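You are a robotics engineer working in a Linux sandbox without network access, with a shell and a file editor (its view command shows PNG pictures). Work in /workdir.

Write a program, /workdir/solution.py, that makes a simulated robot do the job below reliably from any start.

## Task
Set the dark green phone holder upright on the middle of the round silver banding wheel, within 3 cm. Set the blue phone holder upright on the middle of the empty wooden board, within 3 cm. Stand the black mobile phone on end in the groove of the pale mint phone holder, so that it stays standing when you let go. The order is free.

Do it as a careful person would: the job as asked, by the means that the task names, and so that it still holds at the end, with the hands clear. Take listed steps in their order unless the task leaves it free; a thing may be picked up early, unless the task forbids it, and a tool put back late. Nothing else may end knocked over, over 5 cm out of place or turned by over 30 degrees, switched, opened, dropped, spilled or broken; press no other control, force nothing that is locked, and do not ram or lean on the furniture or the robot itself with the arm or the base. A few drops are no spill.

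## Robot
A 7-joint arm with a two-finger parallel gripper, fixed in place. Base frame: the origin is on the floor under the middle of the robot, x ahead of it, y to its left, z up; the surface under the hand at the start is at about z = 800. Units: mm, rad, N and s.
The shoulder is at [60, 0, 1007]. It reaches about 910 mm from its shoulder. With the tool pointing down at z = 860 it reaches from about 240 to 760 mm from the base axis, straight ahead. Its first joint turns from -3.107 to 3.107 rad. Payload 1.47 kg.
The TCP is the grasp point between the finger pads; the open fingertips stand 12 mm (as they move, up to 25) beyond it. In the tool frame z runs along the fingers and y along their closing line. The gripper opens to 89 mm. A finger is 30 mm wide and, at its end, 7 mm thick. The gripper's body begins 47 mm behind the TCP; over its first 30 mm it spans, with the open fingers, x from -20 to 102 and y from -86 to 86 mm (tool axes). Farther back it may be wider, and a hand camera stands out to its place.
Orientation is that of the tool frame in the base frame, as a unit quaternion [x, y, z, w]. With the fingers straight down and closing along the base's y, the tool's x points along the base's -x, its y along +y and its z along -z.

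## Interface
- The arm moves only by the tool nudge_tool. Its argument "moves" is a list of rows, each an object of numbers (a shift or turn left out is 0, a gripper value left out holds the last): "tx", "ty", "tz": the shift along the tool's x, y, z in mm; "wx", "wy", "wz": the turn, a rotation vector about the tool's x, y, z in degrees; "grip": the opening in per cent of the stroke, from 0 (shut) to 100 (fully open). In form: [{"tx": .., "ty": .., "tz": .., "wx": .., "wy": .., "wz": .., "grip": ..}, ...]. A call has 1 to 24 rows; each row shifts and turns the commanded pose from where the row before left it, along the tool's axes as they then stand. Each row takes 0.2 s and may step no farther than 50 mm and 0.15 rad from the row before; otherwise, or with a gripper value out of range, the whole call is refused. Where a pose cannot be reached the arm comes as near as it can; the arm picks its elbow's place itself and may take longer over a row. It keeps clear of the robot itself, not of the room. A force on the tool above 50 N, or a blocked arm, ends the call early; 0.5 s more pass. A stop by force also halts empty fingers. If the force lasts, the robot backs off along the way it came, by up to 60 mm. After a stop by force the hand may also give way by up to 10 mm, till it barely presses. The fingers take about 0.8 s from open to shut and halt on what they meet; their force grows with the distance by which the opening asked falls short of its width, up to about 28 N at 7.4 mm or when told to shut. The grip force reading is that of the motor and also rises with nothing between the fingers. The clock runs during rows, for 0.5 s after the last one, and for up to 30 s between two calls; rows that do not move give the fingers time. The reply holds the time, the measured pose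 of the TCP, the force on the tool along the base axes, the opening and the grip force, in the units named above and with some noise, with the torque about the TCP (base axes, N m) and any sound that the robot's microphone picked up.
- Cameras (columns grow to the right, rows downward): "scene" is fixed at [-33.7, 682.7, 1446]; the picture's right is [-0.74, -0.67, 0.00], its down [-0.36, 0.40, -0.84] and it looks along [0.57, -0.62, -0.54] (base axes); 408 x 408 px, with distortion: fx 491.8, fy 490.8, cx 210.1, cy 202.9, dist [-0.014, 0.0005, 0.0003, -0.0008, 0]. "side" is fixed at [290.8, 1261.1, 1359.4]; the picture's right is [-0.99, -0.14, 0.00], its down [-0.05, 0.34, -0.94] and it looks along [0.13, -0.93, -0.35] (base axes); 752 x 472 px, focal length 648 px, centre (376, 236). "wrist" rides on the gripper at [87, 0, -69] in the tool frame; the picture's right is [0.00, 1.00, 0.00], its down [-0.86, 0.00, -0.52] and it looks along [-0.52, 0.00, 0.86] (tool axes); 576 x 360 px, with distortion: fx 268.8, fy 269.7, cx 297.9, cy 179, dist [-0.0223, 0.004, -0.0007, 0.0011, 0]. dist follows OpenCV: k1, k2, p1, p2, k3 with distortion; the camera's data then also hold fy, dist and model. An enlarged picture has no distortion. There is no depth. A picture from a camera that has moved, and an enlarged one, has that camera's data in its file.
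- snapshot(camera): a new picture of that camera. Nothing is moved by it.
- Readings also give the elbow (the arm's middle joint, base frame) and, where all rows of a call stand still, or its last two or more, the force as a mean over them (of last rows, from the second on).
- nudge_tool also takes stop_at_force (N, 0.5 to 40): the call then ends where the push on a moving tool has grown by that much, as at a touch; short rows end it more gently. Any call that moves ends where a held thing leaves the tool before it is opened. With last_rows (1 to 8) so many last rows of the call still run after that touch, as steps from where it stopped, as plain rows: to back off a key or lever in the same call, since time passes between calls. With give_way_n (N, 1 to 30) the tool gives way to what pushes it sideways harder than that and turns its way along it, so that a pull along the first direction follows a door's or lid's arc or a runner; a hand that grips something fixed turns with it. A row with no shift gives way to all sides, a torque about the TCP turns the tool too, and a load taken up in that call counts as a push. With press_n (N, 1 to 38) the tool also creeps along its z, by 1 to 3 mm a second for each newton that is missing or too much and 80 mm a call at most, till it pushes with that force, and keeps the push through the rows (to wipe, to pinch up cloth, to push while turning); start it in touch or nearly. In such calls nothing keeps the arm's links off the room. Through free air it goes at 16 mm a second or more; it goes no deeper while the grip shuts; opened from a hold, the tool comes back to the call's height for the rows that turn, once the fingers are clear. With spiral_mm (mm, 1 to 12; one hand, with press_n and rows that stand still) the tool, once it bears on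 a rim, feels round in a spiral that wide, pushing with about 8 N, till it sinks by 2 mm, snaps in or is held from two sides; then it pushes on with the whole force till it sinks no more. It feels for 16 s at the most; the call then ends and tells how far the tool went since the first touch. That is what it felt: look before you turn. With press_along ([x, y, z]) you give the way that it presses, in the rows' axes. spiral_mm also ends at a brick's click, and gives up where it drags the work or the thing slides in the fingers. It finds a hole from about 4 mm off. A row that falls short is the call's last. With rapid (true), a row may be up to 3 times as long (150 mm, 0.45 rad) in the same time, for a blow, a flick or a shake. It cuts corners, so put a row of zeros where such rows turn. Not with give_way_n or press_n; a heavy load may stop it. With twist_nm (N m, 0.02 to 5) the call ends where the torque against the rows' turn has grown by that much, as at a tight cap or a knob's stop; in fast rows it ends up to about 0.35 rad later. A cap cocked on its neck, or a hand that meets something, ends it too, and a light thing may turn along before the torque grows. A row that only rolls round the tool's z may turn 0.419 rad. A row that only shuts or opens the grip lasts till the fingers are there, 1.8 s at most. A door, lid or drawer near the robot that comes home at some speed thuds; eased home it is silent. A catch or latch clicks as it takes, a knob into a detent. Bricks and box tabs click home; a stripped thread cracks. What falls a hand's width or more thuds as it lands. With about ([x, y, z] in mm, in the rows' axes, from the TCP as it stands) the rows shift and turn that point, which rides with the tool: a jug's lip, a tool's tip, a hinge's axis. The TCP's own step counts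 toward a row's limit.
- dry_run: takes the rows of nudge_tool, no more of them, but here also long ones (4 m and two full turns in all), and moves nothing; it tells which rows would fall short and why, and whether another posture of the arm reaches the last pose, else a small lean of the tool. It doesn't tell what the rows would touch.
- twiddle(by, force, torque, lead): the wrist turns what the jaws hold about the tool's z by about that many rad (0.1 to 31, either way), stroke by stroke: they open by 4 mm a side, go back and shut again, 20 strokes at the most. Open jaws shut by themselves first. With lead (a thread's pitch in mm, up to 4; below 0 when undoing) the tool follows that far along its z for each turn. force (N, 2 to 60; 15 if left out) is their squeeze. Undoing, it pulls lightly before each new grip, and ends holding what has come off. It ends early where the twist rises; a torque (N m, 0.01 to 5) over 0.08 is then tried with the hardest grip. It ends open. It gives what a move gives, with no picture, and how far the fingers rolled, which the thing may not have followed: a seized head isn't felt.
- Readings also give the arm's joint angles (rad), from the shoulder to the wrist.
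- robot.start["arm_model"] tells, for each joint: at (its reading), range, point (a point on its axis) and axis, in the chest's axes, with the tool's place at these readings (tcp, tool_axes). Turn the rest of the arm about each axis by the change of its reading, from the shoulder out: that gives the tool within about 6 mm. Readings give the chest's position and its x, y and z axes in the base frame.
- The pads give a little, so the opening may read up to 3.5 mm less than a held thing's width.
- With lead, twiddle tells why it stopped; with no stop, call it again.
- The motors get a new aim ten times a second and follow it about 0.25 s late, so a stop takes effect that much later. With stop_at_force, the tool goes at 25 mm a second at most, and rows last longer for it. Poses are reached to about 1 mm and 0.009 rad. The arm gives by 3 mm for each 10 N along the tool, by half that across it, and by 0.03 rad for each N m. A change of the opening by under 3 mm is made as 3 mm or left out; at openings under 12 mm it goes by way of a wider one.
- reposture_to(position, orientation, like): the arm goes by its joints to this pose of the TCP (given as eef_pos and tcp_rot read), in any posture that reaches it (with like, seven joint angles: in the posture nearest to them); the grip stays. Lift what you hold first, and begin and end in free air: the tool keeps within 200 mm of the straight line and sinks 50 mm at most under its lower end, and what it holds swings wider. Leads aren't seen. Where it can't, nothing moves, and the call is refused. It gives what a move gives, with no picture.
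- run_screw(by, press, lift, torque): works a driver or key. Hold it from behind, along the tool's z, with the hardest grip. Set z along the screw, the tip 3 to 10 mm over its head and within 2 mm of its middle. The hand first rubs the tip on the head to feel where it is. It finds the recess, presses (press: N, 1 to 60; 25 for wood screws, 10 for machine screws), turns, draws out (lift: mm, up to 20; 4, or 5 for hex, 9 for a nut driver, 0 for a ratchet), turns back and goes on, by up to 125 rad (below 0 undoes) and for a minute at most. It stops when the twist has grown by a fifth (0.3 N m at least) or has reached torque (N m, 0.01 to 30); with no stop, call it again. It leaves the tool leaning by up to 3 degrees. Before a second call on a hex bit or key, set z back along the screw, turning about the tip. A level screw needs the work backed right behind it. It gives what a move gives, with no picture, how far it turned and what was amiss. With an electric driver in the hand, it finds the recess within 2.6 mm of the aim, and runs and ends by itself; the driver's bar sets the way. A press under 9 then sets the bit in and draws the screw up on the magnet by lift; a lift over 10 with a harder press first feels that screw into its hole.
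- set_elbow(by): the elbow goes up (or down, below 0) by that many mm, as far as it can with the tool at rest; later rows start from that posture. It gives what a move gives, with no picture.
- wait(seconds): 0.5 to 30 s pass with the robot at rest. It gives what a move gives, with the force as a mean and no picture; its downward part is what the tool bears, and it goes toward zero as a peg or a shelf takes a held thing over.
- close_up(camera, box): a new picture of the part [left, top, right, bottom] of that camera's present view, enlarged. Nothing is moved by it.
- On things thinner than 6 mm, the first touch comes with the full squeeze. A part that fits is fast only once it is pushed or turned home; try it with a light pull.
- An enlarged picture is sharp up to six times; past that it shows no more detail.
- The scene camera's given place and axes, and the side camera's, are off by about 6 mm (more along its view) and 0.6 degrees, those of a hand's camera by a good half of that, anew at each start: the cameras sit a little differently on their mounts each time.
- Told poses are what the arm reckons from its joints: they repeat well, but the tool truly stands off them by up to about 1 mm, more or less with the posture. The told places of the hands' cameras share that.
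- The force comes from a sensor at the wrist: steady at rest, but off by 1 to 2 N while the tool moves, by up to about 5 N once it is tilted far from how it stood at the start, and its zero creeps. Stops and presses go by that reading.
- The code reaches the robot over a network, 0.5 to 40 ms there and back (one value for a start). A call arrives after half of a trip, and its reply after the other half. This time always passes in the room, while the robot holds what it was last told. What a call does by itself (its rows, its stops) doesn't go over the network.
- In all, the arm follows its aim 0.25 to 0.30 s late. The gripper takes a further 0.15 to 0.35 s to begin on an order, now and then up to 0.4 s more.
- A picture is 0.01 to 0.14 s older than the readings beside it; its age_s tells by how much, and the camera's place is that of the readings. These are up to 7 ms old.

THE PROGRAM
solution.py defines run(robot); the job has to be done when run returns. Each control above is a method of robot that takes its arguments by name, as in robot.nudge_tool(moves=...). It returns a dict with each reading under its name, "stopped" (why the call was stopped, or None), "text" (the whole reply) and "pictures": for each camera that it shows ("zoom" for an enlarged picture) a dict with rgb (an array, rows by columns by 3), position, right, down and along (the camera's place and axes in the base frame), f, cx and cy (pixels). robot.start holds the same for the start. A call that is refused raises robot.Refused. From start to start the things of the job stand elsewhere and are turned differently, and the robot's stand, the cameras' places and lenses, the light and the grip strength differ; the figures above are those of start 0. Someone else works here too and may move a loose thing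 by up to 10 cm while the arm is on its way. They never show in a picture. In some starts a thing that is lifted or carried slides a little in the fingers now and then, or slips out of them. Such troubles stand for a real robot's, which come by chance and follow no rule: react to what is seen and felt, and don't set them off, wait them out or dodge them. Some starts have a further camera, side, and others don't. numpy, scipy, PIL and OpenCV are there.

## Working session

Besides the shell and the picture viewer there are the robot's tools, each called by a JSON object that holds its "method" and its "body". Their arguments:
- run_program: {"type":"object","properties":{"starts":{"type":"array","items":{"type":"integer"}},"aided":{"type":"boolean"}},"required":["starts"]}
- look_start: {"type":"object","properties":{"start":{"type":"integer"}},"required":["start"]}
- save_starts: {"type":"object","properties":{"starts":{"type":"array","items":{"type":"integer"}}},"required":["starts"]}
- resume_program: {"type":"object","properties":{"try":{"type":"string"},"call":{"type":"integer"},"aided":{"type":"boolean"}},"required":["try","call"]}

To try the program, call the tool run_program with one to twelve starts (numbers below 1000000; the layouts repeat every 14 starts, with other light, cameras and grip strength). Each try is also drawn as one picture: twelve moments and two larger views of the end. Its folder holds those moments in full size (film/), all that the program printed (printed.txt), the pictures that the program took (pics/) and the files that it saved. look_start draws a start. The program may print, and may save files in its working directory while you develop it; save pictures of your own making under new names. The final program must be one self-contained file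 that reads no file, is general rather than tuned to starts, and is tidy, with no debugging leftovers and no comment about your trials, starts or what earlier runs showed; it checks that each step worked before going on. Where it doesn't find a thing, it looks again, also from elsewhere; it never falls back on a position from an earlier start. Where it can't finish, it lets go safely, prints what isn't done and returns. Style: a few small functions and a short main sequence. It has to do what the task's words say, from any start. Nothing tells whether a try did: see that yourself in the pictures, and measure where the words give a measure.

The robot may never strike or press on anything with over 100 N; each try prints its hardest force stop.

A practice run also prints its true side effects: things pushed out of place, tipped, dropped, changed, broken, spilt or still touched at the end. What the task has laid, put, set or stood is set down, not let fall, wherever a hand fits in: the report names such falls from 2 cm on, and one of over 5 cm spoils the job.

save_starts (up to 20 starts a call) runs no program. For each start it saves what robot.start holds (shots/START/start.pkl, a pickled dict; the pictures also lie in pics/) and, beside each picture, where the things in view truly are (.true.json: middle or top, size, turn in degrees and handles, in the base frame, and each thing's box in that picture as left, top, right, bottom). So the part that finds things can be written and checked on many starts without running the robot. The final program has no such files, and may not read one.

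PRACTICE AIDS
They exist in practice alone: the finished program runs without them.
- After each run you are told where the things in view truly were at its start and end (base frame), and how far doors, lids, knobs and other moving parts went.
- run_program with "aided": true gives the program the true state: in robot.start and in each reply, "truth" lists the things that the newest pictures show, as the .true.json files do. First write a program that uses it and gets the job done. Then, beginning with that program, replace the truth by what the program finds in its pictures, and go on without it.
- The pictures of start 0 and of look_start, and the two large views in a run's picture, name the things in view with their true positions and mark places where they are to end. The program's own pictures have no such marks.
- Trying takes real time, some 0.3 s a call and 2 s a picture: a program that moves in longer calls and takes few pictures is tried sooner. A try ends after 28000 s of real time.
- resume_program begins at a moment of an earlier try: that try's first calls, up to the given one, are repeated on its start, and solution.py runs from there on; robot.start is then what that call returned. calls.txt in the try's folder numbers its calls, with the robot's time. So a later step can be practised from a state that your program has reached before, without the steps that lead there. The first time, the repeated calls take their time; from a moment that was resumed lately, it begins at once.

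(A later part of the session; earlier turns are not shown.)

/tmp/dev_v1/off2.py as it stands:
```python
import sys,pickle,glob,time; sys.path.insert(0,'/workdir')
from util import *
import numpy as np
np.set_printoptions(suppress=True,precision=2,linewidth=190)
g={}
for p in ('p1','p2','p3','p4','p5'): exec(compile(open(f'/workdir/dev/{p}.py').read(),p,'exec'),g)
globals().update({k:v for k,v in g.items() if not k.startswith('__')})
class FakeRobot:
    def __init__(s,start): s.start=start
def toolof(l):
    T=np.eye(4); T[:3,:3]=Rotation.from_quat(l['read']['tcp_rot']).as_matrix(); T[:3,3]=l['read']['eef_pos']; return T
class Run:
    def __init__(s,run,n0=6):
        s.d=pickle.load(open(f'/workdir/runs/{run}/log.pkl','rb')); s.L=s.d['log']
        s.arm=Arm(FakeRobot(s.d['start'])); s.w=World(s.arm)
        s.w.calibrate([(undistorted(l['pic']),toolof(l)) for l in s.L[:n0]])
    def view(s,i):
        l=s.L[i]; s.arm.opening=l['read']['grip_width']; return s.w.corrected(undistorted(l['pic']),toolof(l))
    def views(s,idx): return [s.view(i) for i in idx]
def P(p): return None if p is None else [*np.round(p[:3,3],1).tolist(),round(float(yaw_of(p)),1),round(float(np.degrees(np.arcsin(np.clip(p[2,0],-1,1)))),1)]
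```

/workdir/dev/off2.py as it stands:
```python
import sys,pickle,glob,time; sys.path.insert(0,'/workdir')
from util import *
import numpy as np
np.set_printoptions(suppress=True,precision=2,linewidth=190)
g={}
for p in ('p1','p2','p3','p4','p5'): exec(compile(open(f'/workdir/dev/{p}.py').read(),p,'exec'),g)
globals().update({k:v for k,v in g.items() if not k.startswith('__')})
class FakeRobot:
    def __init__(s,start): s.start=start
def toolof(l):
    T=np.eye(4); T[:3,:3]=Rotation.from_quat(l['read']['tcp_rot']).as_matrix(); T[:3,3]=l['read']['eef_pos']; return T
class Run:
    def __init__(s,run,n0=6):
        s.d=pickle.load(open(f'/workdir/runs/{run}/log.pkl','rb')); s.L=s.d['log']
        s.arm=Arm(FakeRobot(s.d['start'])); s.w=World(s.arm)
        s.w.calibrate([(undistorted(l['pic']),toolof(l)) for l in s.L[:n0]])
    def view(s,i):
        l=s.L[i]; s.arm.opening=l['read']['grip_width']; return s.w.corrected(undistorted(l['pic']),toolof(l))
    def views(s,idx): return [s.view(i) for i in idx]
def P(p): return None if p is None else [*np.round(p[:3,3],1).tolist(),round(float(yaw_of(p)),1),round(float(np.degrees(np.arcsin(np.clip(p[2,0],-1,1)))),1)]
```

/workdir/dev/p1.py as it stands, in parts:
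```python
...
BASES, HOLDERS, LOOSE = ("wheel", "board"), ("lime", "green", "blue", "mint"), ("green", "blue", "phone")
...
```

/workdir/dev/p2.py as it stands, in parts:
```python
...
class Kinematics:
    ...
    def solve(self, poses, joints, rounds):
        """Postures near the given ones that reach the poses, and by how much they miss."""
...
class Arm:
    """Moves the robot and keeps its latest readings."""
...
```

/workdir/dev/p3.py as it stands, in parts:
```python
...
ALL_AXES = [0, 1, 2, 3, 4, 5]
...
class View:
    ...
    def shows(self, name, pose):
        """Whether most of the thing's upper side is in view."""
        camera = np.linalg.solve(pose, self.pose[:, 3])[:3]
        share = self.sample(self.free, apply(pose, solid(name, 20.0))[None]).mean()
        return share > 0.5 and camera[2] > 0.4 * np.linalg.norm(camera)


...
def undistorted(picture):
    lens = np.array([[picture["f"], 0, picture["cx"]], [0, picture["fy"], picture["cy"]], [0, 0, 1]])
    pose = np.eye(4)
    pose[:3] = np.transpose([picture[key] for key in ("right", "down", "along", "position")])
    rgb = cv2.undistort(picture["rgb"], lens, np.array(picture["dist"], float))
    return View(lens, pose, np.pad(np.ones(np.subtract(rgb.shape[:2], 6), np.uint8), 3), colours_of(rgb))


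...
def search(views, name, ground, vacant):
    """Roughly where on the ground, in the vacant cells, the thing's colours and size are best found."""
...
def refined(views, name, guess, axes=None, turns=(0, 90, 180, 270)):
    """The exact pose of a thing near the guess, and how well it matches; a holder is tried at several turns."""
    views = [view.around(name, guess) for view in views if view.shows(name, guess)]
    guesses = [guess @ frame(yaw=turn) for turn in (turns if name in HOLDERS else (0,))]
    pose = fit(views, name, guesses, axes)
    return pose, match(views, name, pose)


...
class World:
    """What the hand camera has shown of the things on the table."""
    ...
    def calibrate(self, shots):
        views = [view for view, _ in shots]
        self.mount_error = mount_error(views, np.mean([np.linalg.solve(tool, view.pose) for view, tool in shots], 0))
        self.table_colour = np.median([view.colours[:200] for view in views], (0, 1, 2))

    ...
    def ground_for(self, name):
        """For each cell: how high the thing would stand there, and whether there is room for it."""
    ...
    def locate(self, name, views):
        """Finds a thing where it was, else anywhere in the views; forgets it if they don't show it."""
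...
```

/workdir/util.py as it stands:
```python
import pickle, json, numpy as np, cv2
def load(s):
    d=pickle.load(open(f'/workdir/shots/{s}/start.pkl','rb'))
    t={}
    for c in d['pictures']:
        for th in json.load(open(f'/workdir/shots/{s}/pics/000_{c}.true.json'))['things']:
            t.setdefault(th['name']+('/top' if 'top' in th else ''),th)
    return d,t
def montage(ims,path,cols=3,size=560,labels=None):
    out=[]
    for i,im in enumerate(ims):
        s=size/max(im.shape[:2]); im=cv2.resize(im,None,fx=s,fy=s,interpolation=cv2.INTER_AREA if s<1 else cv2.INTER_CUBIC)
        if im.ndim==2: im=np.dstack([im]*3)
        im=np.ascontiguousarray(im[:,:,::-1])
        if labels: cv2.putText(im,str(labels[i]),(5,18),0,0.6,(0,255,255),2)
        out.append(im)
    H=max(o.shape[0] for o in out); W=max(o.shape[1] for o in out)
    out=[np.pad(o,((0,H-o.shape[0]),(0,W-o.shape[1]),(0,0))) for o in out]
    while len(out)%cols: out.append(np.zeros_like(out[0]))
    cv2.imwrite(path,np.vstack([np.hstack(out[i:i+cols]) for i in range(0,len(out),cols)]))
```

{"method": "run_program", "body": {"starts": [1000,1001,1002,1003,1004,1005,1006,1007,1008,1009,1010,1011]}}

```text
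start 1000: the program ran to its end; ended at 370 s after 258 calls; force stops 0; side effects: none; picture: runs/022_start1000/film.png
truly, at the start (base frame, mm): dark green phone holder middle [704.0, 264.0, 817.0], turned -92.0 degrees; banding wheel top top [640.0, -120.0, 860.0], turned -90.0 degrees; blue phone holder middle [807.0, 194.0, 818.0], turned 81.0 degrees; ware board top [304.0, 114.0, 812.0], turned -106.0 degrees; mobile phone middle [551.0, 263.0, 805.0], turned -32.0 degrees; mint phone holder groove top [430.0, 400.0, 806.0], turned -90.0 degrees; ware board middle [304.0, 114.0, 806.0], turned -106.0 degrees; bisque phone holder middle [500.0, -299.0, 818.0], turned -10.0 degrees; banding wheel middle [640.0, -120.0, 854.0], turned to 0.0 degrees (shut 0.0, open 360.0); banding wheel base middle [640.0, -120.0, 820.0], turned -90.0 degrees; needle tool middle [561.0, 71.0, 805.0], turned -138.0 degrees
truly, at the end (base frame, mm): dark green phone holder middle [641.0, -119.0, 877.0], turned -92.0 degrees; banding wheel top top [640.0, -120.0, 860.0], turned -89.0 degrees; blue phone holder middle [303.0, 115.0, 830.0], turned -6.0 degrees; ware board top [304.0, 114.0, 812.0], turned -106.0 degrees; mobile phone middle [430.0, 430.0, 878.0], turned 4.0 degrees; mint phone holder groove top [431.0, 403.0, 806.0], turned -86.0 degrees; needle tool middle [561.0, 71.0, 805.0], turned -138.0 degrees; banding wheel middle [640.0, -120.0, 854.0], turned to 0.7 degrees (shut 0.0, open 360.0); lime green phone holder middle [775.0, 375.0, 820.0], turned -171.0 degrees; black glaze brush middle [814.0, -25.0, 806.0], turned -87.0 degrees; banding wheel base middle [640.0, -120.0, 820.0], turned -90.0 degrees; mint glaze jar lid middle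 [973.0, 155.0, 889.0], turned -96.0 degrees; lime glaze jar lid middle [965.0, 270.0, 889.0], turned -90.0 degrees; red glaze brush middle [859.0, -20.0, 806.0], turned -82.0 degrees; mint phone holder middle [430.0, 411.0, 820.0], turned -86.0 degrees; ware board middle [304.0, 114.0, 806.0], turned -106.0 degrees
truly, parts that move: banding wheel turns from 0 (shut) to 360 (open) degrees: 0 at the start, 0 to 0.7 on the way, 0.7 at the end; kiln door latch turns from 0 (shut) to 90 (open) degrees: -0 at the start, -0 to -0 on the way, -0 at the end; kiln power switch turns from -12 (shut) to 12 (open) degrees: -12 at the start, -12 to -12 on the way, -12 at the end; phone side button slides from 0 (shut) to 1 (open) mm: -0 at the start, -0 to -0 on the way, -0 at the end; volume down button slides from 0 (shut) to 1 (open) mm: -0 at the start, -0 to -0 on the way, -0 at the end; volume up button slides from 0 (shut) to 1 (open) mm: -0 at the start, -0 to -0 on the way, -0 at the end
Setback: a move was stopped: stopped in row 6: the held thing left the tool; the commanded pose is now the measured one
Done: both holders are in place and the phone stands in the groove.

start 1001: the program ran to its end; ended at 486 s after 324 calls; force stops 0; side effects: none; picture: runs/022_start1001/film.png
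truly, at the start (base frame, mm): dark green phone holder middle [700.0, 42.0, 817.0], turned -25.0 degrees; banding wheel top top [640.0, -170.0, 860.0], turned -90.0 degrees; blue phone holder middle [818.0, 212.0, 818.0], turned 163.0 degrees; ware board top [327.0, -93.0, 812.0], turned -115.0 degrees; mobile phone middle [591.0, 294.0, 805.0], turned 46.0 degrees; mint phone holder groove top [430.0, 350.0, 806.0], turned -90.0 degrees; needle tool middle [561.0, 21.0, 805.0], turned -138.0 degrees; banding wheel middle [640.0, -170.0, 854.0], turned to 0.0 degrees (shut 0.0, open 360.0); banding wheel base middle [640.0, -170.0, 820.0], turned -90.0 degrees; ware board middle [327.0, -93.0, 806.0], turned -115.0 degrees; black glaze brush middle [814.0, -75.0, 806.0], turned -87.0 degrees; bisque phone holder middle [500.0, -349.0, 818.0], turned -10.0 degrees; volume down button middle [547.0, 283.0, 806.0], slid to -0.0 (shut 0.0, open 1.0); damp clay phone holder middle [639.0, -351.0, 819.0], turned 10.0 degrees; volume up button middle [535.0, 294.0, 806.0], slid to -0.0 (shut 0.0, open 1.0); red glaze brush middle [859.0, -70.0, 806.0], turned -82.0 degrees
truly, at the end (base frame, mm): dark green phone holder middle [637.0, -169.0, 877.0], turned -96.0 degrees; banding wheel top top [640.0, -170.0, 860.0], turned -107.0 degrees; blue phone holder middle [330.0, -94.0, 830.0], turned -74.0 degrees; ware board top [327.0, -93.0, 812.0], turned -115.0 degrees; mobile phone middle [432.0, 376.0, 878.0], turned -1.0 degrees; mint phone holder groove top [430.0, 349.0, 806.0], turned -91.0 degrees; needle tool middle [561.0, 21.0, 805.0], turned -138.0 degrees; lime green phone holder middle [775.0, 325.0, 820.0], turned -171.0 degrees; mint phone holder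 middle [430.0, 357.0, 820.0], turned -91.0 degrees; banding wheel middle [640.0, -170.0, 854.0], turned to -17.4 degrees (shut 0.0, open 360.0); lime glaze jar lid middle [965.0, 220.0, 889.0], turned -90.0 degrees; mint glaze jar lid middle [973.0, 105.0, 889.0], turned -96.0 degrees; black glaze brush middle [814.0, -75.0, 806.0], turned -87.0 degrees; banding wheel base middle [640.0, -170.0, 820.0], turned -90.0 degrees
truly, parts that move: banding wheel turns from 0 (shut) to 360 (open) degrees: 0 at the start, -17.5 to 0.6 on the way, -17.4 at the end; volume down button slides from 0 (shut) to 1 (open) mm: -0 at the start, -0 to -0 on the way, -0 at the end; volume up button slides from 0 (shut) to 1 (open) mm: -0 at the start, -0 to -0 on the way, -0 at the end; kiln door latch turns from 0 (shut) to 90 (open) degrees: -0 at the start, -0 to -0 on the way, -0 at the end; phone side button slides from 0 (shut) to 1 (open) mm: -0 at the start, -0 to -0 on the way, -0 at the end
Setback: the fingers have shut to 65 mm on the dark green holder
Done: both holders are in place and the phone stands in the groove.

start 1002: the program ran to its end; ended at 291 s after 205 calls; force stops 0; side effects: none; picture: runs/022_start1002/film.png
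truly, at the start (base frame, mm): dark green phone holder middle [679.0, 60.0, 817.0], turned -175.0 degrees; banding wheel top top [640.0, -170.0, 860.0], turned -90.0 degrees; blue phone holder middle [622.0, 381.0, 818.0], turned -56.0 degrees; ware board top [360.0, 107.0, 812.0], turned 96.0 degrees; mobile phone middle [586.0, 202.0, 805.0], turned 70.0 degrees; mint phone holder groove top [430.0, 350.0, 806.0], turned -90.0 degrees; mint phone holder middle [430.0, 358.0, 820.0], turned -90.0 degrees; ware board middle [360.0, 107.0, 806.0], turned 96.0 degrees
truly, at the end (base frame, mm): dark green phone holder middle [642.0, -172.0, 877.0], turned -175.0 degrees; banding wheel top top [640.0, -170.0, 860.0], turned -90.0 degrees; blue phone holder middle [360.0, 114.0, 830.0], turned -54.0 degrees; ware board top [360.0, 107.0, 812.0], turned 96.0 degrees; mobile phone middle [430.0, 378.0, 878.0], turned -1.0 degrees; mint phone holder groove top [430.0, 351.0, 806.0], turned -91.0 degrees; needle tool middle [561.0, 21.0, 805.0], turned -138.0 degrees; lime green phone holder middle [775.0, 325.0, 820.0], turned -171.0 degrees; ware board middle [360.0, 107.0, 806.0], turned 96.0 degrees; banding wheel middle [640.0, -170.0, 854.0], turned to -0.1 degrees (shut 0.0, open 360.0); mint phone holder middle [430.0, 359.0, 820.0], turned -91.0 degrees; lime glaze jar lid middle [965.0, 220.0, 889.0], turned -90.0 degrees; mint glaze jar lid middle [973.0, 105.0, 889.0], turned -96.0 degrees; black glaze brush middle [814.0, -75.0, 806.0], turned -87.0 degrees; banding wheel base middle [640.0, -170.0, 820.0], turned -90.0 degrees
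truly, parts that move: banding wheel turns from 0 (shut) to 360 (open) degrees: 0 at the start, -0.1 to 0 on the way, -0.1 at the end; volume up button slides from 0 (shut) to 1 (open) mm: -0 at the start, -0 to -0 on the way, -0 at the end; volume down button slides from 0 (shut) to 1 (open) mm: -0 at the start, -0 to -0 on the way, -0 at the end; kiln door latch turns from 0 (shut) to 90 (open) degrees: -0 at the start, -0 to -0 on the way, -0 at the end; kiln power switch turns from -12 (shut) to 12 (open) degrees: -12 at the start, -12 to -12 on the way, -12 at the end; phone side button slides from 0 (shut) to 1 (open) mm: -0 at the start, -0 to -0 on the way, -0 at the end
Done: both holders are in place and the phone stands in the groove.

start 1003: the program ran to its end; ended at 308 s after 213 calls; force stops 0; side effects: none; picture: runs/022_start1003/film.png
truly, at the start (base frame, mm): dark green phone holder middle [730.0, 88.0, 817.0], turned -83.0 degrees; banding wheel top top [640.0, -170.0, 860.0], turned -90.0 degrees; blue phone holder middle [854.0, 153.0, 818.0], turned -62.0 degrees; ware board top [352.0, 71.0, 812.0], turned 95.0 degrees; mobile phone middle [552.0, 350.0, 805.0], turned -161.0 degrees; mint phone holder groove top [430.0, 350.0, 806.0], turned -90.0 degrees; ware board middle [352.0, 71.0, 806.0], turned 95.0 degrees; banding wheel middle [640.0, -170.0, 854.0], turned to 0.0 degrees (shut 0.0, open 360.0); needle tool middle [561.0, 21.0, 805.0], turned -138.0 degrees; banding wheel base middle [640.0, -170.0, 820.0], turned -90.0 degrees; bisque phone holder middle [500.0, -349.0, 818.0], turned -10.0 degrees
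truly, at the end (base frame, mm): dark green phone holder middle [641.0, -171.0, 877.0], turned -82.0 degrees; banding wheel top top [640.0, -170.0, 860.0], turned -90.0 degrees; blue phone holder middle [353.0, 72.0, 830.0], turned 30.0 degrees; ware board top [352.0, 71.0, 812.0], turned 95.0 degrees; mobile phone middle [430.0, 377.0, 878.0], turned 0.0 degrees; mint phone holder groove top [430.0, 350.0, 806.0], turned -90.0 degrees; needle tool middle [561.0, 21.0, 805.0], turned -138.0 degrees; lime green phone holder middle [775.0, 325.0, 820.0], turned -171.0 degrees; banding wheel middle [640.0, -170.0, 854.0], turned to 0.0 degrees (shut 0.0, open 360.0); mint phone holder middle [430.0, 358.0, 820.0], turned -90.0 degrees; lime glaze jar lid middle [965.0, 220.0, 889.0], turned -90.0 degrees; ware board middle [352.0, 71.0, 806.0], turned 95.0 degrees; mint glaze jar lid middle [973.0, 105.0, 889.0], turned -96.0 degrees; black glaze brush middle [814.0, -75.0, 806.0], turned -87.0 degrees; banding wheel base middle [640.0, -170.0, 820.0], turned -90.0 degrees
truly, parts that move: banding wheel turns from 0 (shut) to 360 (open) degrees: 0 at the start, 0 to 0.2 on the way, 0 at the end; kiln door latch turns from 0 (shut) to 90 (open) degrees: -0 at the start, -0 to -0 on the way, -0 at the end; kiln power switch turns from -12 (shut) to 12 (open) degrees: -12 at the start, -12 to -12 on the way, -12 at the end; volume down button slides from 0 (shut) to 1 (open) mm: -0 at the start, -0 to -0 on the way, -0 at the end; phone side button slides from 0 (shut) to 1 (open) mm: -0 at the start, -0 to -0 on the way, -0 at the end; volume up button slides from 0 (shut) to 1 (open) mm: -0 at the start, -0 to -0 on the way, -0 at the end
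Done: both holders are in place and the phone stands in the groove.

start 1004: the program ran to its end; ended at 373 s after 256 calls; force stops 0; side effects: none; picture: runs/022_start1004/film.png
truly, at the start (base frame, mm): dark green phone holder middle [735.0, -78.0, 817.0], turned -113.0 degrees; banding wheel top top [640.0, -370.0, 860.0], turned -90.0 degrees; blue phone holder middle [806.0, 225.0, 818.0], turned -89.0 degrees; ware board top [324.0, -253.0, 812.0], turned 6.0 degrees; mobile phone middle [599.0, 72.0, 805.0], turned 171.0 degrees; mint phone holder groove top [430.0, 150.0, 806.0], turned -90.0 degrees; ware board middle [324.0, -253.0, 806.0], turned 6.0 degrees; banding wheel middle [640.0, -370.0, 854.0], turned to 0.0 degrees (shut 0.0, open 360.0); needle tool middle [561.0, -179.0, 805.0], turned -138.0 degrees; banding wheel base middle [640.0, -370.0, 820.0], turned -90.0 degrees; bisque phone holder middle [500.0, -549.0, 818.0], turned -10.0 degrees; damp clay phone holder middle [639.0, -551.0, 819.0], turned 10.0 degrees; black glaze brush middle [814.0, -275.0, 806.0], turned -87.0 degrees
truly, at the end (base frame, mm): dark green phone holder middle [639.0, -369.0, 877.0], turned -113.0 degrees; banding wheel top top [640.0, -370.0, 860.0], turned -90.0 degrees; blue phone holder middle [322.0, -255.0, 830.0], turned -29.0 degrees; ware board top [324.0, -253.0, 812.0], turned 6.0 degrees; mobile phone middle [431.0, 176.0, 878.0], turned 0.0 degrees; mint phone holder groove top [432.0, 149.0, 806.0], turned -90.0 degrees; lime green phone holder middle [775.0, 125.0, 820.0], turned -171.0 degrees; mint phone holder middle [432.0, 157.0, 820.0], turned -90.0 degrees; green glaze jar lid middle [973.0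, 135.0, 889.0], turned -81.0 degrees; blue glaze jar lid middle [965.0, 250.0, 889.0], turned -81.0 degrees; lime glaze jar lid middle [965.0, 20.0, 889.0], turned -90.0 degrees; thick dowel middle [789.0, 410.0, 813.0], turned -86.0 degrees; slab guide stick middle [630.0, 472.0, 815.0], turned -90.0 degrees; needle tool middle [561.0, -179.0, 805.0], turned -138.0 degrees
truly, parts that move: banding wheel turns from 0 (shut) to 360 (open) degrees: 0 at the start, 0 to 0.5 on the way, -0 at the end; volume up button slides from 0 (shut) to 1 (open) mm: -0 at the start, -0 to -0 on the way, -0 at the end; volume down button slides from 0 (shut) to 1 (open) mm: -0 at the start, -0 to -0 on the way, -0 at the end; phone side button slides from 0 (shut) to 1 (open) mm: -0 at the start, -0 to -0 on the way, -0 at the end
Setback: a move was stopped: stopped in row 8: the held thing left the tool; the commanded pose is now the measured one
Done: both holders are in place and the phone stands in the groove.

start 1005: the program ran to its end; ended at 318 s after 221 calls; force stops 0; side effects: none; picture: runs/022_start1005/film.png
truly, at the start (base frame, mm): dark green phone holder middle [595.0, 437.0, 817.0], turned 74.0 degrees; banding wheel top top [690.0, -170.0, 860.0], turned -90.0 degrees; blue phone holder middle [910.0, 193.0, 818.0], turned -161.0 degrees; ware board top [379.0, -103.0, 812.0], turned 102.0 degrees; mobile phone middle [745.0, 111.0, 805.0], turned 166.0 degrees; mint phone holder groove top [480.0, 350.0, 806.0], turned -90.0 degrees; mint phone holder middle [480.0, 358.0, 820.0], turned -90.0 degrees
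truly, at the end (base frame, mm): dark green phone holder middle [690.0, -171.0, 877.0], turned 74.0 degrees; banding wheel top top [690.0, -170.0, 860.0], turned -90.0 degrees; blue phone holder middle [378.0, -106.0, 830.0], turned -100.0 degrees; ware board top [379.0, -103.0, 812.0], turned 102.0 degrees; mobile phone middle [480.0, 378.0, 878.0], turned 0.0 degrees; mint phone holder groove top [480.0, 351.0, 806.0], turned -90.0 degrees; needle tool middle [611.0, 21.0, 805.0], turned -138.0 degrees; mint phone holder middle [480.0, 359.0, 820.0], turned -90.0 degrees; lime green phone holder middle [825.0, 325.0, 820.0], turned -171.0 degrees; banding wheel middle [690.0, -170.0, 854.0], turned to 0.5 degrees (shut 0.0, open 360.0)
truly, parts that move: banding wheel turns from 0 (shut) to 360 (open) degrees: 0 at the start, 0 to 0.9 on the way, 0.5 at the end; phone side button slides from 0 (shut) to 1 (open) mm: -0 at the start, -0 to -0 on the way, -0 at the end; volume down button slides from 0 (shut) to 1 (open) mm: -0 at the start, -0 to -0 on the way, -0 at the end; volume up button slides from 0 (shut) to 1 (open) mm: -0 at the start, -0 to -0 on the way, -0 at the end
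Done: both holders are in place and the phone stands in the groove.

start 1006: the program ran to its end; ended at 357 s after 245 calls; force stops 0; side effects: none; picture: runs/022_start1006/film.png
truly, at the start (base frame, mm): dark green phone holder middle [693.0, 175.0, 817.0], turned -3.0 degrees; banding wheel top top [640.0, -170.0, 860.0], turned -90.0 degrees; blue phone holder middle [697.0, 67.0, 818.0], turned 0.0 degrees; ware board top [344.0, 126.0, 812.0], turned 92.0 degrees; mobile phone middle [553.0, 296.0, 805.0], turned -4.0 degrees; mint phone holder groove top [430.0, 350.0, 806.0], turned -90.0 degrees; mint phone holder middle [430.0, 358.0, 820.0], turned -90.0 degrees; ware board middle [344.0, 126.0, 806.0], turned 92.0 degrees
truly, at the end (base frame, mm): dark green phone holder middle [639.0, -170.0, 877.0], turned 7.0 degrees; banding wheel top top [640.0, -170.0, 860.0], turned -88.0 degrees; blue phone holder middle [345.0, 123.0, 830.0], turned -91.0 degrees; ware board top [344.0, 126.0, 812.0], turned 92.0 degrees; mobile phone middle [431.0, 377.0, 878.0], turned 0.0 degrees; needle tool middle [561.0, 21.0, 805.0], turned -138.0 degrees; lime green phone holder middle [775.0, 325.0, 820.0], turned -171.0 degrees; banding wheel middle [640.0, -170.0, 854.0], turned to 1.5 degrees (shut 0.0, open 360.0); mint phone holder middle [430.0, 358.0, 820.0], turned -90.0 degrees; lime glaze jar lid middle [965.0, 220.0, 889.0], turned -90.0 degrees; ware board middle [344.0, 126.0, 806.0], turned 92.0 degrees; mint glaze jar lid middle [973.0, 105.0, 889.0], turned -96.0 degrees; black glaze brush middle [814.0, -75.0, 806.0], turned -87.0 degrees; banding wheel base middle [640.0, -170.0, 820.0], turned -90.0 degrees
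truly, parts that move: banding wheel turns from 0 (shut) to 360 (open) degrees: 0 at the start, 0 to 1.5 on the way, 1.5 at the end; kiln door latch turns from 0 (shut) to 90 (open) degrees: -0 at the start, -0 to -0 on the way, -0 at the end; kiln power switch turns from -12 (shut) to 12 (open) degrees: -12 at the start, -12 to -12 on the way, -12 at the end; phone side button slides from 0 (shut) to 1 (open) mm: -0 at the start, -0 to -0 on the way, -0 at the end; volume down button slides from 0 (shut) to 1 (open) mm: -0 at the start, -0 to -0 on the way, -0 at the end; volume up button slides from 0 (shut) to 1 (open) mm: -0 at the start, -0 to -0 on the way, -0 at the end
Setback: a move was stopped: stopped in row 8: the held thing left the tool; the commanded pose is now the measured one
Done: both holders are in place and the phone stands in the groove.

start 1007: the program ran to its end; ended at 316 s after 219 calls; force stops 0; side effects: none; picture: runs/022_start1007/film.png
truly, at the start (base frame, mm): dark green phone holder middle [664.0, -13.0, 817.0], turned -163.0 degrees; banding wheel top top [640.0, -370.0, 860.0], turned -90.0 degrees; blue phone holder middle [832.0, -31.0, 818.0], turned 146.0 degrees; ware board top [327.0, -64.0, 812.0], turned -81.0 degrees; mobile phone middle [611.0, 149.0, 805.0], turned -105.0 degrees; mint phone holder groove top [430.0, 150.0, 806.0], turned -90.0 degrees; mint phone holder middle [430.0, 158.0, 820.0], turned -90.0 degrees; ware board middle [327.0, -64.0, 806.0], turned -81.0 degrees; needle tool middle [561.0, -179.0, 805.0], turned -138.0 degrees
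truly, at the end (base frame, mm): dark green phone holder middle [639.0, -371.0, 877.0], turned -136.0 degrees; banding wheel top top [640.0, -370.0, 860.0], turned -90.0 degrees; blue phone holder middle [327.0, -61.0, 830.0], turned 56.0 degrees; ware board top [327.0, -64.0, 812.0], turned -81.0 degrees; mobile phone middle [431.0, 177.0, 878.0], turned 0.0 degrees; mint phone holder groove top [430.0, 150.0, 806.0], turned -90.0 degrees; lime green phone holder middle [775.0, 125.0, 820.0], turned -171.0 degrees; mint phone holder middle [430.0, 158.0, 820.0], turned -90.0 degrees; green glaze jar lid middle [973.0, 135.0, 889.0], turned -81.0 degrees; blue glaze jar lid middle [965.0, 250.0, 889.0], turned -81.0 degrees; lime glaze jar lid middle [965.0, 20.0, 889.0], turned -90.0 degrees; thick dowel middle [789.0, 410.0, 813.0], turned -86.0 degrees; slab guide stick middle [630.0, 472.0, 815.0], turned -90.0 degrees; needle tool middle [561.0, -179.0, 805.0], turned -138.0 degrees
truly, parts that move: banding wheel turns from 0 (shut) to 360 (open) degrees: 0 at the start, 0 to 0.4 on the way, 0.3 at the end; phone side button slides from 0 (shut) to 1 (open) mm: -0 at the start, -0 to -0 on the way, -0 at the end; volume down button slides from 0 (shut) to 1 (open) mm: -0 at the start, -0 to -0 on the way, -0 at the end; volume up button slides from 0 (shut) to 1 (open) mm: -0 at the start, -0 to -0 on the way, -0 at the end
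Done: both holders are in place and the phone stands in the groove.

start 1008: the program ran to its end; ended at 366 s after 249 calls; force stops 0; side effects: none; picture: runs/022_start1008/film.png
truly, at the start (base frame, mm): dark green phone holder middle [589.0, 169.0, 817.0], turned -41.0 degrees; banding wheel top top [640.0, -170.0, 860.0], turned -90.0 degrees; blue phone holder middle [715.0, 147.0, 818.0], turned 52.0 degrees; ware board top [344.0, 82.0, 812.0], turned 90.0 degrees; mobile phone middle [556.0, 351.0, 805.0], turned -8.0 degrees; mint phone holder groove top [430.0, 350.0, 806.0], turned -90.0 degrees; mint phone holder middle [430.0, 358.0, 820.0], turned -90.0 degrees; ware board middle [344.0, 82.0, 806.0], turned 90.0 degrees; needle tool middle [561.0, 21.0, 805.0], turned -138.0 degrees
truly, at the end (base frame, mm): dark green phone holder middle [641.0, -169.0, 877.0], turned -37.0 degrees; banding wheel top top [640.0, -170.0, 860.0], turned -89.0 degrees; blue phone holder middle [346.0, 86.0, 830.0], turned 144.0 degrees; ware board top [344.0, 82.0, 812.0], turned 90.0 degrees; mobile phone middle [431.0, 377.0, 878.0], turned 0.0 degrees; mint phone holder groove top [430.0, 350.0, 806.0], turned -90.0 degrees; needle tool middle [561.0, 21.0, 805.0], turned -138.0 degrees; lime green phone holder middle [775.0, 325.0, 820.0], turned -171.0 degrees; mint phone holder middle [430.0, 358.0, 820.0], turned -90.0 degrees; banding wheel middle [640.0, -170.0, 854.0], turned to 1.4 degrees (shut 0.0, open 360.0); lime glaze jar lid middle [965.0, 220.0, 889.0], turned -90.0 degrees; mint glaze jar lid middle [973.0, 105.0, 889.0], turned -96.0 degrees; ware board middle [344.0, 82.0, 806.0], turned 90.0 degrees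; black glaze brush middle [814.0, -75.0, 806.0], turned -87.0 degrees; banding wheel base middle [640.0, -170.0, 820.0], turned -90.0 degrees
truly, parts that move: banding wheel turns from 0 (shut) to 360 (open) degrees: 0 at the start, 0 to 1.4 on the way, 1.4 at the end; kiln door latch turns from 0 (shut) to 90 (open) degrees: -0 at the start, -0 to -0 on the way, -0 at the end; kiln power switch turns from -12 (shut) to 12 (open) degrees: -12 at the start, -12 to -12 on the way, -12 at the end; phone side button slides from 0 (shut) to 1 (open) mm: -0 at the start, -0 to -0 on the way, -0 at the end; volume down button slides from 0 (shut) to 1 (open) mm: -0 at the start, -0 to -0 on the way, -0 at the end; volume up button slides from 0 (shut) to 1 (open) mm: -0 at the start, -0 to -0 on the way, -0 at the end
Setback: a move was stopped: stopped in row 7: the held thing left the tool; the commanded pose is now the measured one
Done: both holders are in place and the phone stands in the groove.

start 1009: the program ran to its end; ended at 292 s after 209 calls; force stops 0; side effects: none; picture: runs/022_start1009/film.png
truly, at the start (base frame, mm): dark green phone holder middle [705.0, 256.0, 817.0], turned 82.0 degrees; banding wheel top top [690.0, -170.0, 860.0], turned -90.0 degrees; blue phone holder middle [753.0, 76.0, 818.0], turned 134.0 degrees; ware board top [368.0, -89.0, 812.0], turned -85.0 degrees; mobile phone middle [565.0, 178.0, 805.0], turned -35.0 degrees; mint phone holder groove top [480.0, 350.0, 806.0], turned -90.0 degrees; ware board middle [368.0, -89.0, 806.0], turned -85.0 degrees; banding wheel middle [690.0, -170.0, 854.0], turned to 0.0 degrees (shut 0.0, open 360.0); bisque phone holder middle [550.0,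 -349.0, 818.0], turned -10.0 degrees; banding wheel base middle [690.0, -170.0, 820.0], turned -90.0 degrees; damp clay phone holder middle [689.0, -351.0, 819.0], turned 10.0 degrees; needle tool middle [611.0, 21.0, 805.0], turned -138.0 degrees
truly, at the end (base frame, mm): dark green phone holder middle [690.0, -170.0, 877.0], turned 82.0 degrees; banding wheel top top [690.0, -170.0, 860.0], turned -90.0 degrees; blue phone holder middle [368.0, -86.0, 830.0], turned 135.0 degrees; ware board top [368.0, -89.0, 812.0], turned -85.0 degrees; mobile phone middle [479.0, 377.0, 878.0], turned 0.0 degrees; mint phone holder groove top [480.0, 350.0, 806.0], turned -90.0 degrees; needle tool middle [611.0, 21.0, 805.0], turned -138.0 degrees; mint phone holder middle [480.0, 358.0, 820.0], turned -90.0 degrees; lime green phone holder middle [825.0, 325.0, 820.0], turned -171.0 degrees; banding wheel middle [690.0, -170.0, 854.0], turned to -0.1 degrees (shut 0.0, open 360.0)
truly, parts that move: banding wheel turns from 0 (shut) to 360 (open) degrees: 0 at the start, -0.2 to 0 on the way, -0.1 at the end; kiln door latch turns from 0 (shut) to 90 (open) degrees: -0 at the start, -0 to -0 on the way, -0 at the end; phone side button slides from 0 (shut) to 1 (open) mm: -0 at the start, -0 to -0 on the way, -0 at the end; volume down button slides from 0 (shut) to 1 (open) mm: -0 at the start, -0 to -0 on the way, -0 at the end; volume up button slides from 0 (shut) to 1 (open) mm: -0 at the start, -0 to -0 on the way, -0 at the end
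Done: both holders are in place and the phone stands in the groove.

start 1010: the program ran to its end; ended at 1061 s after 637 calls; force stops 0; side effects: none; picture: runs/022_start1010/film.png
truly, at the start (base frame, mm): dark green phone holder middle [734.0, 132.0, 817.0], turned 74.0 degrees; banding wheel top top [640.0, -120.0, 860.0], turned -90.0 degrees; blue phone holder middle [695.0, 249.0, 818.0], turned 4.0 degrees; ware board top [316.0, 61.0, 812.0], turned -84.0 degrees; mobile phone middle [586.0, 305.0, 806.0], turned -3.0 degrees; mint phone holder groove top [430.0, 400.0, 806.0], turned -90.0 degrees; ware board middle [316.0, 61.0, 806.0], turned -84.0 degrees; needle tool middle [561.0, 71.0, 805.0], turned -138.0 degrees; banding wheel middle [640.0, -120.0, 854.0], turned to 0.0 degrees (shut 0.0, open 360.0); banding wheel base middle [640.0, -120.0, 820.0], turned -90.0 degrees; mint phone holder middle [430.0, 408.0, 820.0], turned -90.0 degrees
truly, at the end (base frame, mm): dark green phone holder middle [641.0, -119.0, 877.0], turned 74.0 degrees; banding wheel top top [640.0, -120.0, 860.0], turned -90.0 degrees; blue phone holder middle [317.0, 60.0, 830.0], turned -116.0 degrees; ware board top [316.0, 61.0, 812.0], turned -84.0 degrees; mobile phone middle [429.0, 427.0, 878.0], turned 0.0 degrees; mint phone holder groove top [430.0, 400.0, 806.0], turned -90.0 degrees; needle tool middle [561.0, 71.0, 805.0], turned -138.0 degrees; banding wheel middle [640.0, -120.0, 854.0], turned to -0.1 degrees (shut 0.0, open 360.0); lime green phone holder middle [775.0, 375.0, 820.0], turned -171.0 degrees; black glaze brush middle [814.0, -25.0, 806.0], turned -87.0 degrees; banding wheel base middle [640.0,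 -120.0, 820.0], turned -90.0 degrees; mint glaze jar lid middle [973.0, 155.0, 889.0], turned -96.0 degrees; lime glaze jar lid middle [965.0, 270.0, 889.0], turned -90.0 degrees; red glaze brush middle [859.0, -20.0, 806.0], turned -82.0 degrees; mint phone holder middle [430.0, 409.0, 820.0], turned -90.0 degrees; ware board middle [316.0, 61.0, 806.0], turned -84.0 degrees
truly, parts that move: banding wheel turns from 0 (shut) to 360 (open) degrees: 0 at the start, -0.1 to 0 on the way, -0.1 at the end; kiln door latch turns from 0 (shut) to 90 (open) degrees: -0 at the start, -0 to -0 on the way, -0 at the end; kiln power switch turns from -12 (shut) to 12 (open) degrees: -12 at the start, -12 to -12 on the way, -12 at the end; phone side button slides from 0 (shut) to 1 (open) mm: -0 at the start, -0 to -0 on the way, -0 at the end; volume down button slides from 0 (shut) to 1 (open) mm: -0 at the start, -0 to -0 on the way, -0 at the end; volume up button slides from 0 (shut) to 1 (open) mm: -0 at the start, -0 to -0 on the way, -0 at the end
Not done: the blue holder is not on the empty board.

start 1011: the program ran to its end; ended at 304 s after 210 calls; force stops 0; side effects: none; picture: runs/022_start1011/film.png
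truly, at the start (base frame, mm): dark green phone holder middle [729.0, 236.0, 817.0], turned -93.0 degrees; banding wheel top top [690.0, -170.0, 860.0], turned -90.0 degrees; blue phone holder middle [765.0, -5.0, 818.0], turned -25.0 degrees; ware board top [351.0, -98.0, 812.0], turned -168.0 degrees; mobile phone middle [636.0, 255.0, 806.0], turned -3.0 degrees; mint phone holder groove top [480.0, 350.0, 806.0], turned -90.0 degrees; ware board middle [351.0, -98.0, 806.0], turned -168.0 degrees; needle tool middle [611.0, 21.0, 805.0], turned -138.0 degrees; mint phone holder middle [480.0, 358.0, 820.0], turned -90.0 degrees; banding wheel middle [690.0, -170.0, 854.0], turned to 0.0 degrees (shut 0.0, open 360.0)
truly, at the end (base frame, mm): dark green phone holder middle [690.0, -169.0, 877.0], turned -94.0 degrees; banding wheel top top [690.0, -170.0, 860.0], turned -90.0 degrees; blue phone holder middle [347.0, -98.0, 830.0], turned 126.0 degrees; ware board top [351.0, -98.0, 812.0], turned -168.0 degrees; mobile phone middle [480.0, 378.0, 878.0], turned 0.0 degrees; mint phone holder groove top [480.0, 351.0, 806.0], turned -90.0 degrees; needle tool middle [611.0, 21.0, 805.0], turned -138.0 degrees; mint phone holder middle [480.0, 359.0, 820.0], turned -90.0 degrees; lime green phone holder middle [825.0, 325.0, 820.0], turned -171.0 degrees; banding wheel middle [690.0, -170.0, 854.0], turned to -0.4 degrees (shut 0.0, open 360.0)
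truly, parts that move: banding wheel turns from 0 (shut) to 360 (open) degrees: 0 at the start, -0.4 to 0 on the way, -0.4 at the end; kiln door latch turns from 0 (shut) to 90 (open) degrees: -0 at the start, -0 to -0 on the way, -0 at the end; kiln power switch turns from -12 (shut) to 12 (open) degrees: -12 at the start, -12 to -12 on the way, -12 at the end; phone side button slides from 0 (shut) to 1 (open) mm: -0 at the start, -0 to -0 on the way, -0 at the end; volume down button slides from 0 (shut) to 1 (open) mm: -0 at the start, -0 to -0 on the way, -0 at the end; volume up button slides from 0 (shut) to 1 (open) mm: -0 at the start, -0 to -0 on the way, -0 at the end
Done: both holders are in place and the phone stands in the groove.
```

View /workdir/runs/022_start1010/film.png

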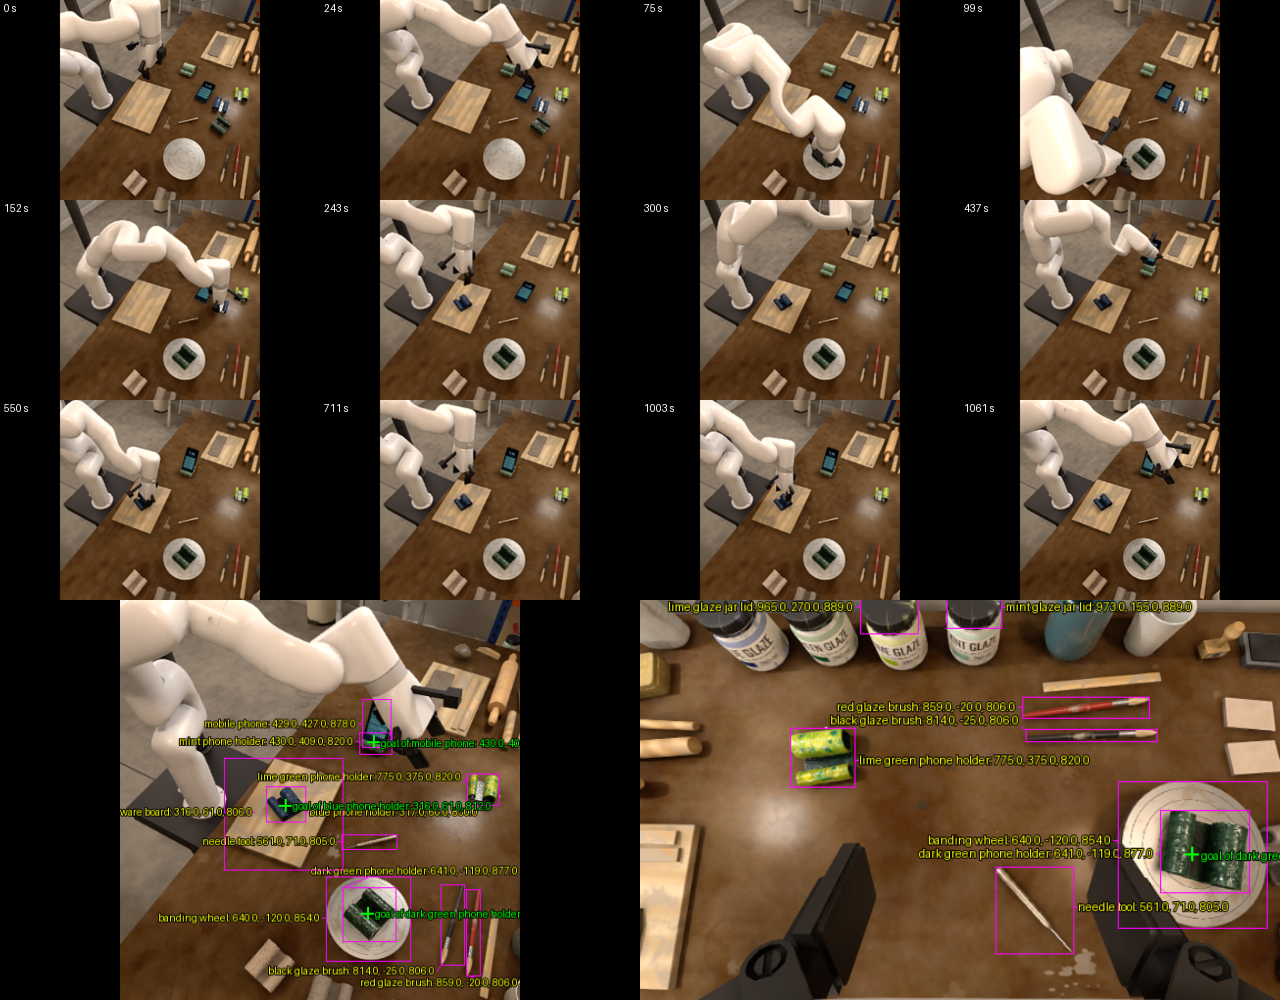

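View /workdir/runs/022_start1001/film.png

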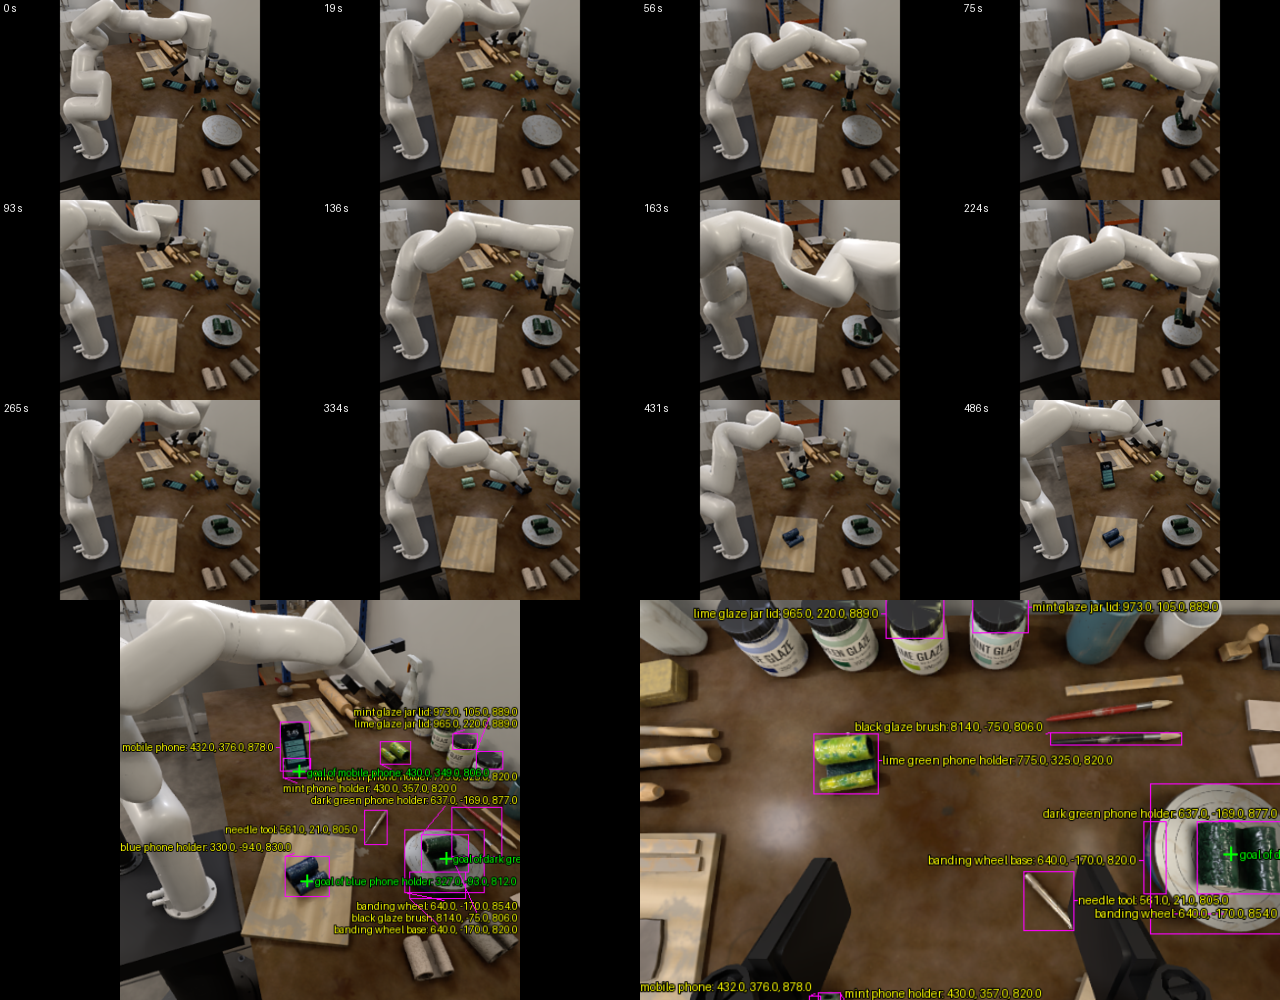

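```bash
cd /workdir/runs/022_start1010; ls; ls pics | head; ls pics | wc -l; head -30 calls.txt | cut -c1-200; cat pics/$(ls pics | grep json | sed -n 5p)
```

```text
calls.txt
film
film.png
pics
printed.txt
solution.py
000_scene.json
000_scene.png
000_side.json
000_side.png
000_wrist.json
000_wrist.png
006_wrist.json
006_wrist.png
009_wrist.json
009_wrist.png
342
1 1.1 s wait
2 1.8 s nudge_tool
3 4.8 s reposture_to
4 5.9 s wait
5 5.9 s snapshot
6 8.3 s reposture_to
7 9.3 s wait
8 9.3 s snapshot
9 11.4 s reposture_to
10 12.4 s wait
11 12.4 s snapshot
12 14.7 s reposture_to
13 15.7 s wait
14 15.8 s snapshot
15 17.0 s reposture_to
16 18.0 s wait
17 18.1 s snapshot
18 19.2 s reposture_to
19 20.2 s wait
20 20.2 s snapshot
21 23.7 s reposture_to
22 24.7 s wait
23 24.7 s snapshot
24 45.9 s reposture_to
25 48.0 s nudge_tool
26 49.0 s wait
27 49.1 s snapshot
28 50.8 s nudge_tool
29 52.0 s nudge_tool
30 53.0 s wait
{"position": [570.3, -399.7, 1220.1], "right": [-0.0013, -1.0, 0.0021], "down": [-0.9945, 0.0016, 0.1046], "along": [-0.1046, -0.002, -0.9945], "f": 268.8, "cx": 297.9, "cy": 179.0, "fy": 269.7, "dist": [-0.0223, 0.004, -0.0007, 0.0011, 0], "model": "radial", "age_s": 0.125}
```

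```bash
cd /workdir; cat > dev/off3.py <<'EOF'
"""Offline access to runs made without the harness."""
import sys; sys.path.insert(0,'/workdir/dev')
from off2 import *
import json,os
from PIL import Image
_d=pickle.load(open('/workdir/runs/021_start277/log.pkl','rb'))
def campose(p):
    T=np.eye(4); T[:3]=np.transpose([p[k] for k in ('right','down','along','position')]); return T
MOUNT=np.linalg.solve(toolof(_d['log'][0]),campose(_d['log'][0]['pic']))
class Run3(Run):
    def __init__(s,run,n0=7):
        s.L=[]
        for f in sorted(glob.glob(f'/workdir/runs/{run}/pics/*_wrist.json')):
            n=int(os.path.basename(f).split('_')[0])
            s.L.append((n,f))
        calls={int(l.split()[0]):l.split()[-1] for l in open(f'/workdir/runs/{run}/calls.txt') if l.strip()}
        L=[]
        for n,f in s.L:
            if calls.get(n-1)!='snapshot': continue
            p=json.load(open(f)); p['rgb']=np.array(Image.open(f[:-4]+'png').convert('RGB'))
            T=campose(p)@np.linalg.inv(MOUNT)
            L.append(dict(n=n-1,pic=p,read=dict(eef_pos=T[:3,3],tcp_rot=Rotation.from_matrix(T[:3,:3]).as_quat(),grip_width=88.8)))
        s.L=L; s.arm=Arm(FakeRobot(_d['start'])); s.w=World(s.arm)
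        s.w.calibrate([(undistorted(l['pic']),toolof(l)) for l in s.L[:n0]])
    def surveys(s):
        out=[];cur=[]
        for i,l in enumerate(s.L):
            if abs(l['read']['eef_pos'][2]-1120)<6: cur.append(i)
            else:
                if len(cur)>=6: out.append(cur)
                cur=[]
        if len(cur)>=6: out.append(cur)
        return out
EOF
cat > /tmp/a.py <<'EOF'
import sys; sys.path.insert(0,'/workdir/dev')
from off3 import *
for run,name in (('022_start1001','green'),('022_start1010','blue')):
    R=Run3(run); S=R.surveys(); print(run,R.w.mount_error,[(s[0],len(s)) for s in S])
    for k,s in enumerate(S[:5]):
        V=R.views(s)
        for b in BASES: R.w.locate(b,V)
        rough=search(V,name,*R.w.ground_for(name))
        pose,score=refined(V,name,rough)
        t,b=refined(V,name,pose,ALL_AXES)
        print(k,P(R.w.poses['wheel' if name=='green' else 'board']),'rough',P(rough),'flat',P(pose),round(score,3),'tilt',P(t),round(np.degrees(np.arccos(t[2,2])),1),round(b,3),sum(v.shows(name,rough) for v in V))
EOF
python3 /tmp/a.py
```

```text
022_start1001 [ 5.56 -5.99 -6.38  0.82 -0.07 -0.26] [(4, 7)]
0 [646.8, -166.1, 800.0, 0.0, 0.0] rough [628.0, -212.0, 860.0, 142.5, 0.0] flat [630.1, -202.8, 860.0, -32.8, 0.0] 0.772 tilt [630.2, -200.7, 856.5, -32.3, -1.7] 2.2 0.788 1
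022_start1010 [ -2.3   -3.62 -12.43  -0.3   -0.26   0.61] []
```

```bash
cd /workdir; ls runs/022_start1001/pics | grep json | head -30 | tr '\n' ' '; grep -n snapshot runs/022_start1001/calls.txt | head -12; python3 - <<'EOF'
import sys; sys.path.insert(0,'/workdir/dev')
from off3 import *
print(MOUNT)
R=Run3('022_start1001')
for l in R.L[:30]: print(l['n'],l['read']['eef_pos'])
EOF
```

```text
000_scene.json 000_side.json 000_wrist.json 006_wrist.json 009_wrist.json 013_wrist.json 016_wrist.json 020_wrist.json 023_wrist.json 027_wrist.json 032_wrist.json 038_wrist.json 043_wrist.json 052_wrist.json 055_wrist.json 059_wrist.json 061_wrist.json 068_wrist.json 077_wrist.json 080_wrist.json 084_wrist.json 087_wrist.json 091_wrist.json 094_wrist.json 097_wrist.json 101_wrist.json 106_wrist.json 110_wrist.json 123_wrist.json 126_wrist.json 5:5 6.7 s snapshot
8:8 10.1 s snapshot
11:11 14.0 s snapshot
14:14 16.5 s snapshot
17:17 18.8 s snapshot
20:20 21.0 s snapshot
23:23 24.7 s snapshot
27:27 46.3 s snapshot
32:32 54.6 s snapshot
36:36 58.6 s snapshot
43:43 68.1 s snapshot
46:46 72.3 s snapshot
[[  0.    -0.86  -0.52  86.26]
 [  1.     0.     0.    -0.41]
 [  0.    -0.52   0.86 -69.34]
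 [  0.     0.     0.     1.  ]]
5 [ 399.33 -100.23 1120.26]
8 [ 519.23 -399.54 1120.95]
51 [682.82  46.73 910.56]
67 [ 624.54 -166.86  885.08]
76 [ 438.22  216.7  1119.7 ]
79 [ 398.74 -100.37 1120.06]
93 [ 599.48  228.77 1120.55]
122 [ 436.82  216.33 1120.12]
125 [ 399.35 -100.31 1119.95]
129 [ 519.21 -400.48 1120.36]
142 [ 559.63  399.43 1121.07]
154 [ 633.01 -216.14  921.66]
172 [ 641.54 -186.12  946.46]
175 [ 642.05 -184.85  942.85]
191 [ 437.53  216.85 1120.19]
200 [ 559.04 -249.57 1120.  ]
240 [722.85 150.11 860.94]
243 [626.09  90.43 865.76]
246 [526.49  30.84 868.16]
249 [427.74 -29.09 869.97]
252 [328.   -89.52 873.27]
267 [ 436.9   216.79 1119.82]
303 [599.2  285.6  837.94]
312 [508.81 355.31 883.17]
315 [436.04 369.59 929.33]
318 [436.79 336.41 932.15]
```

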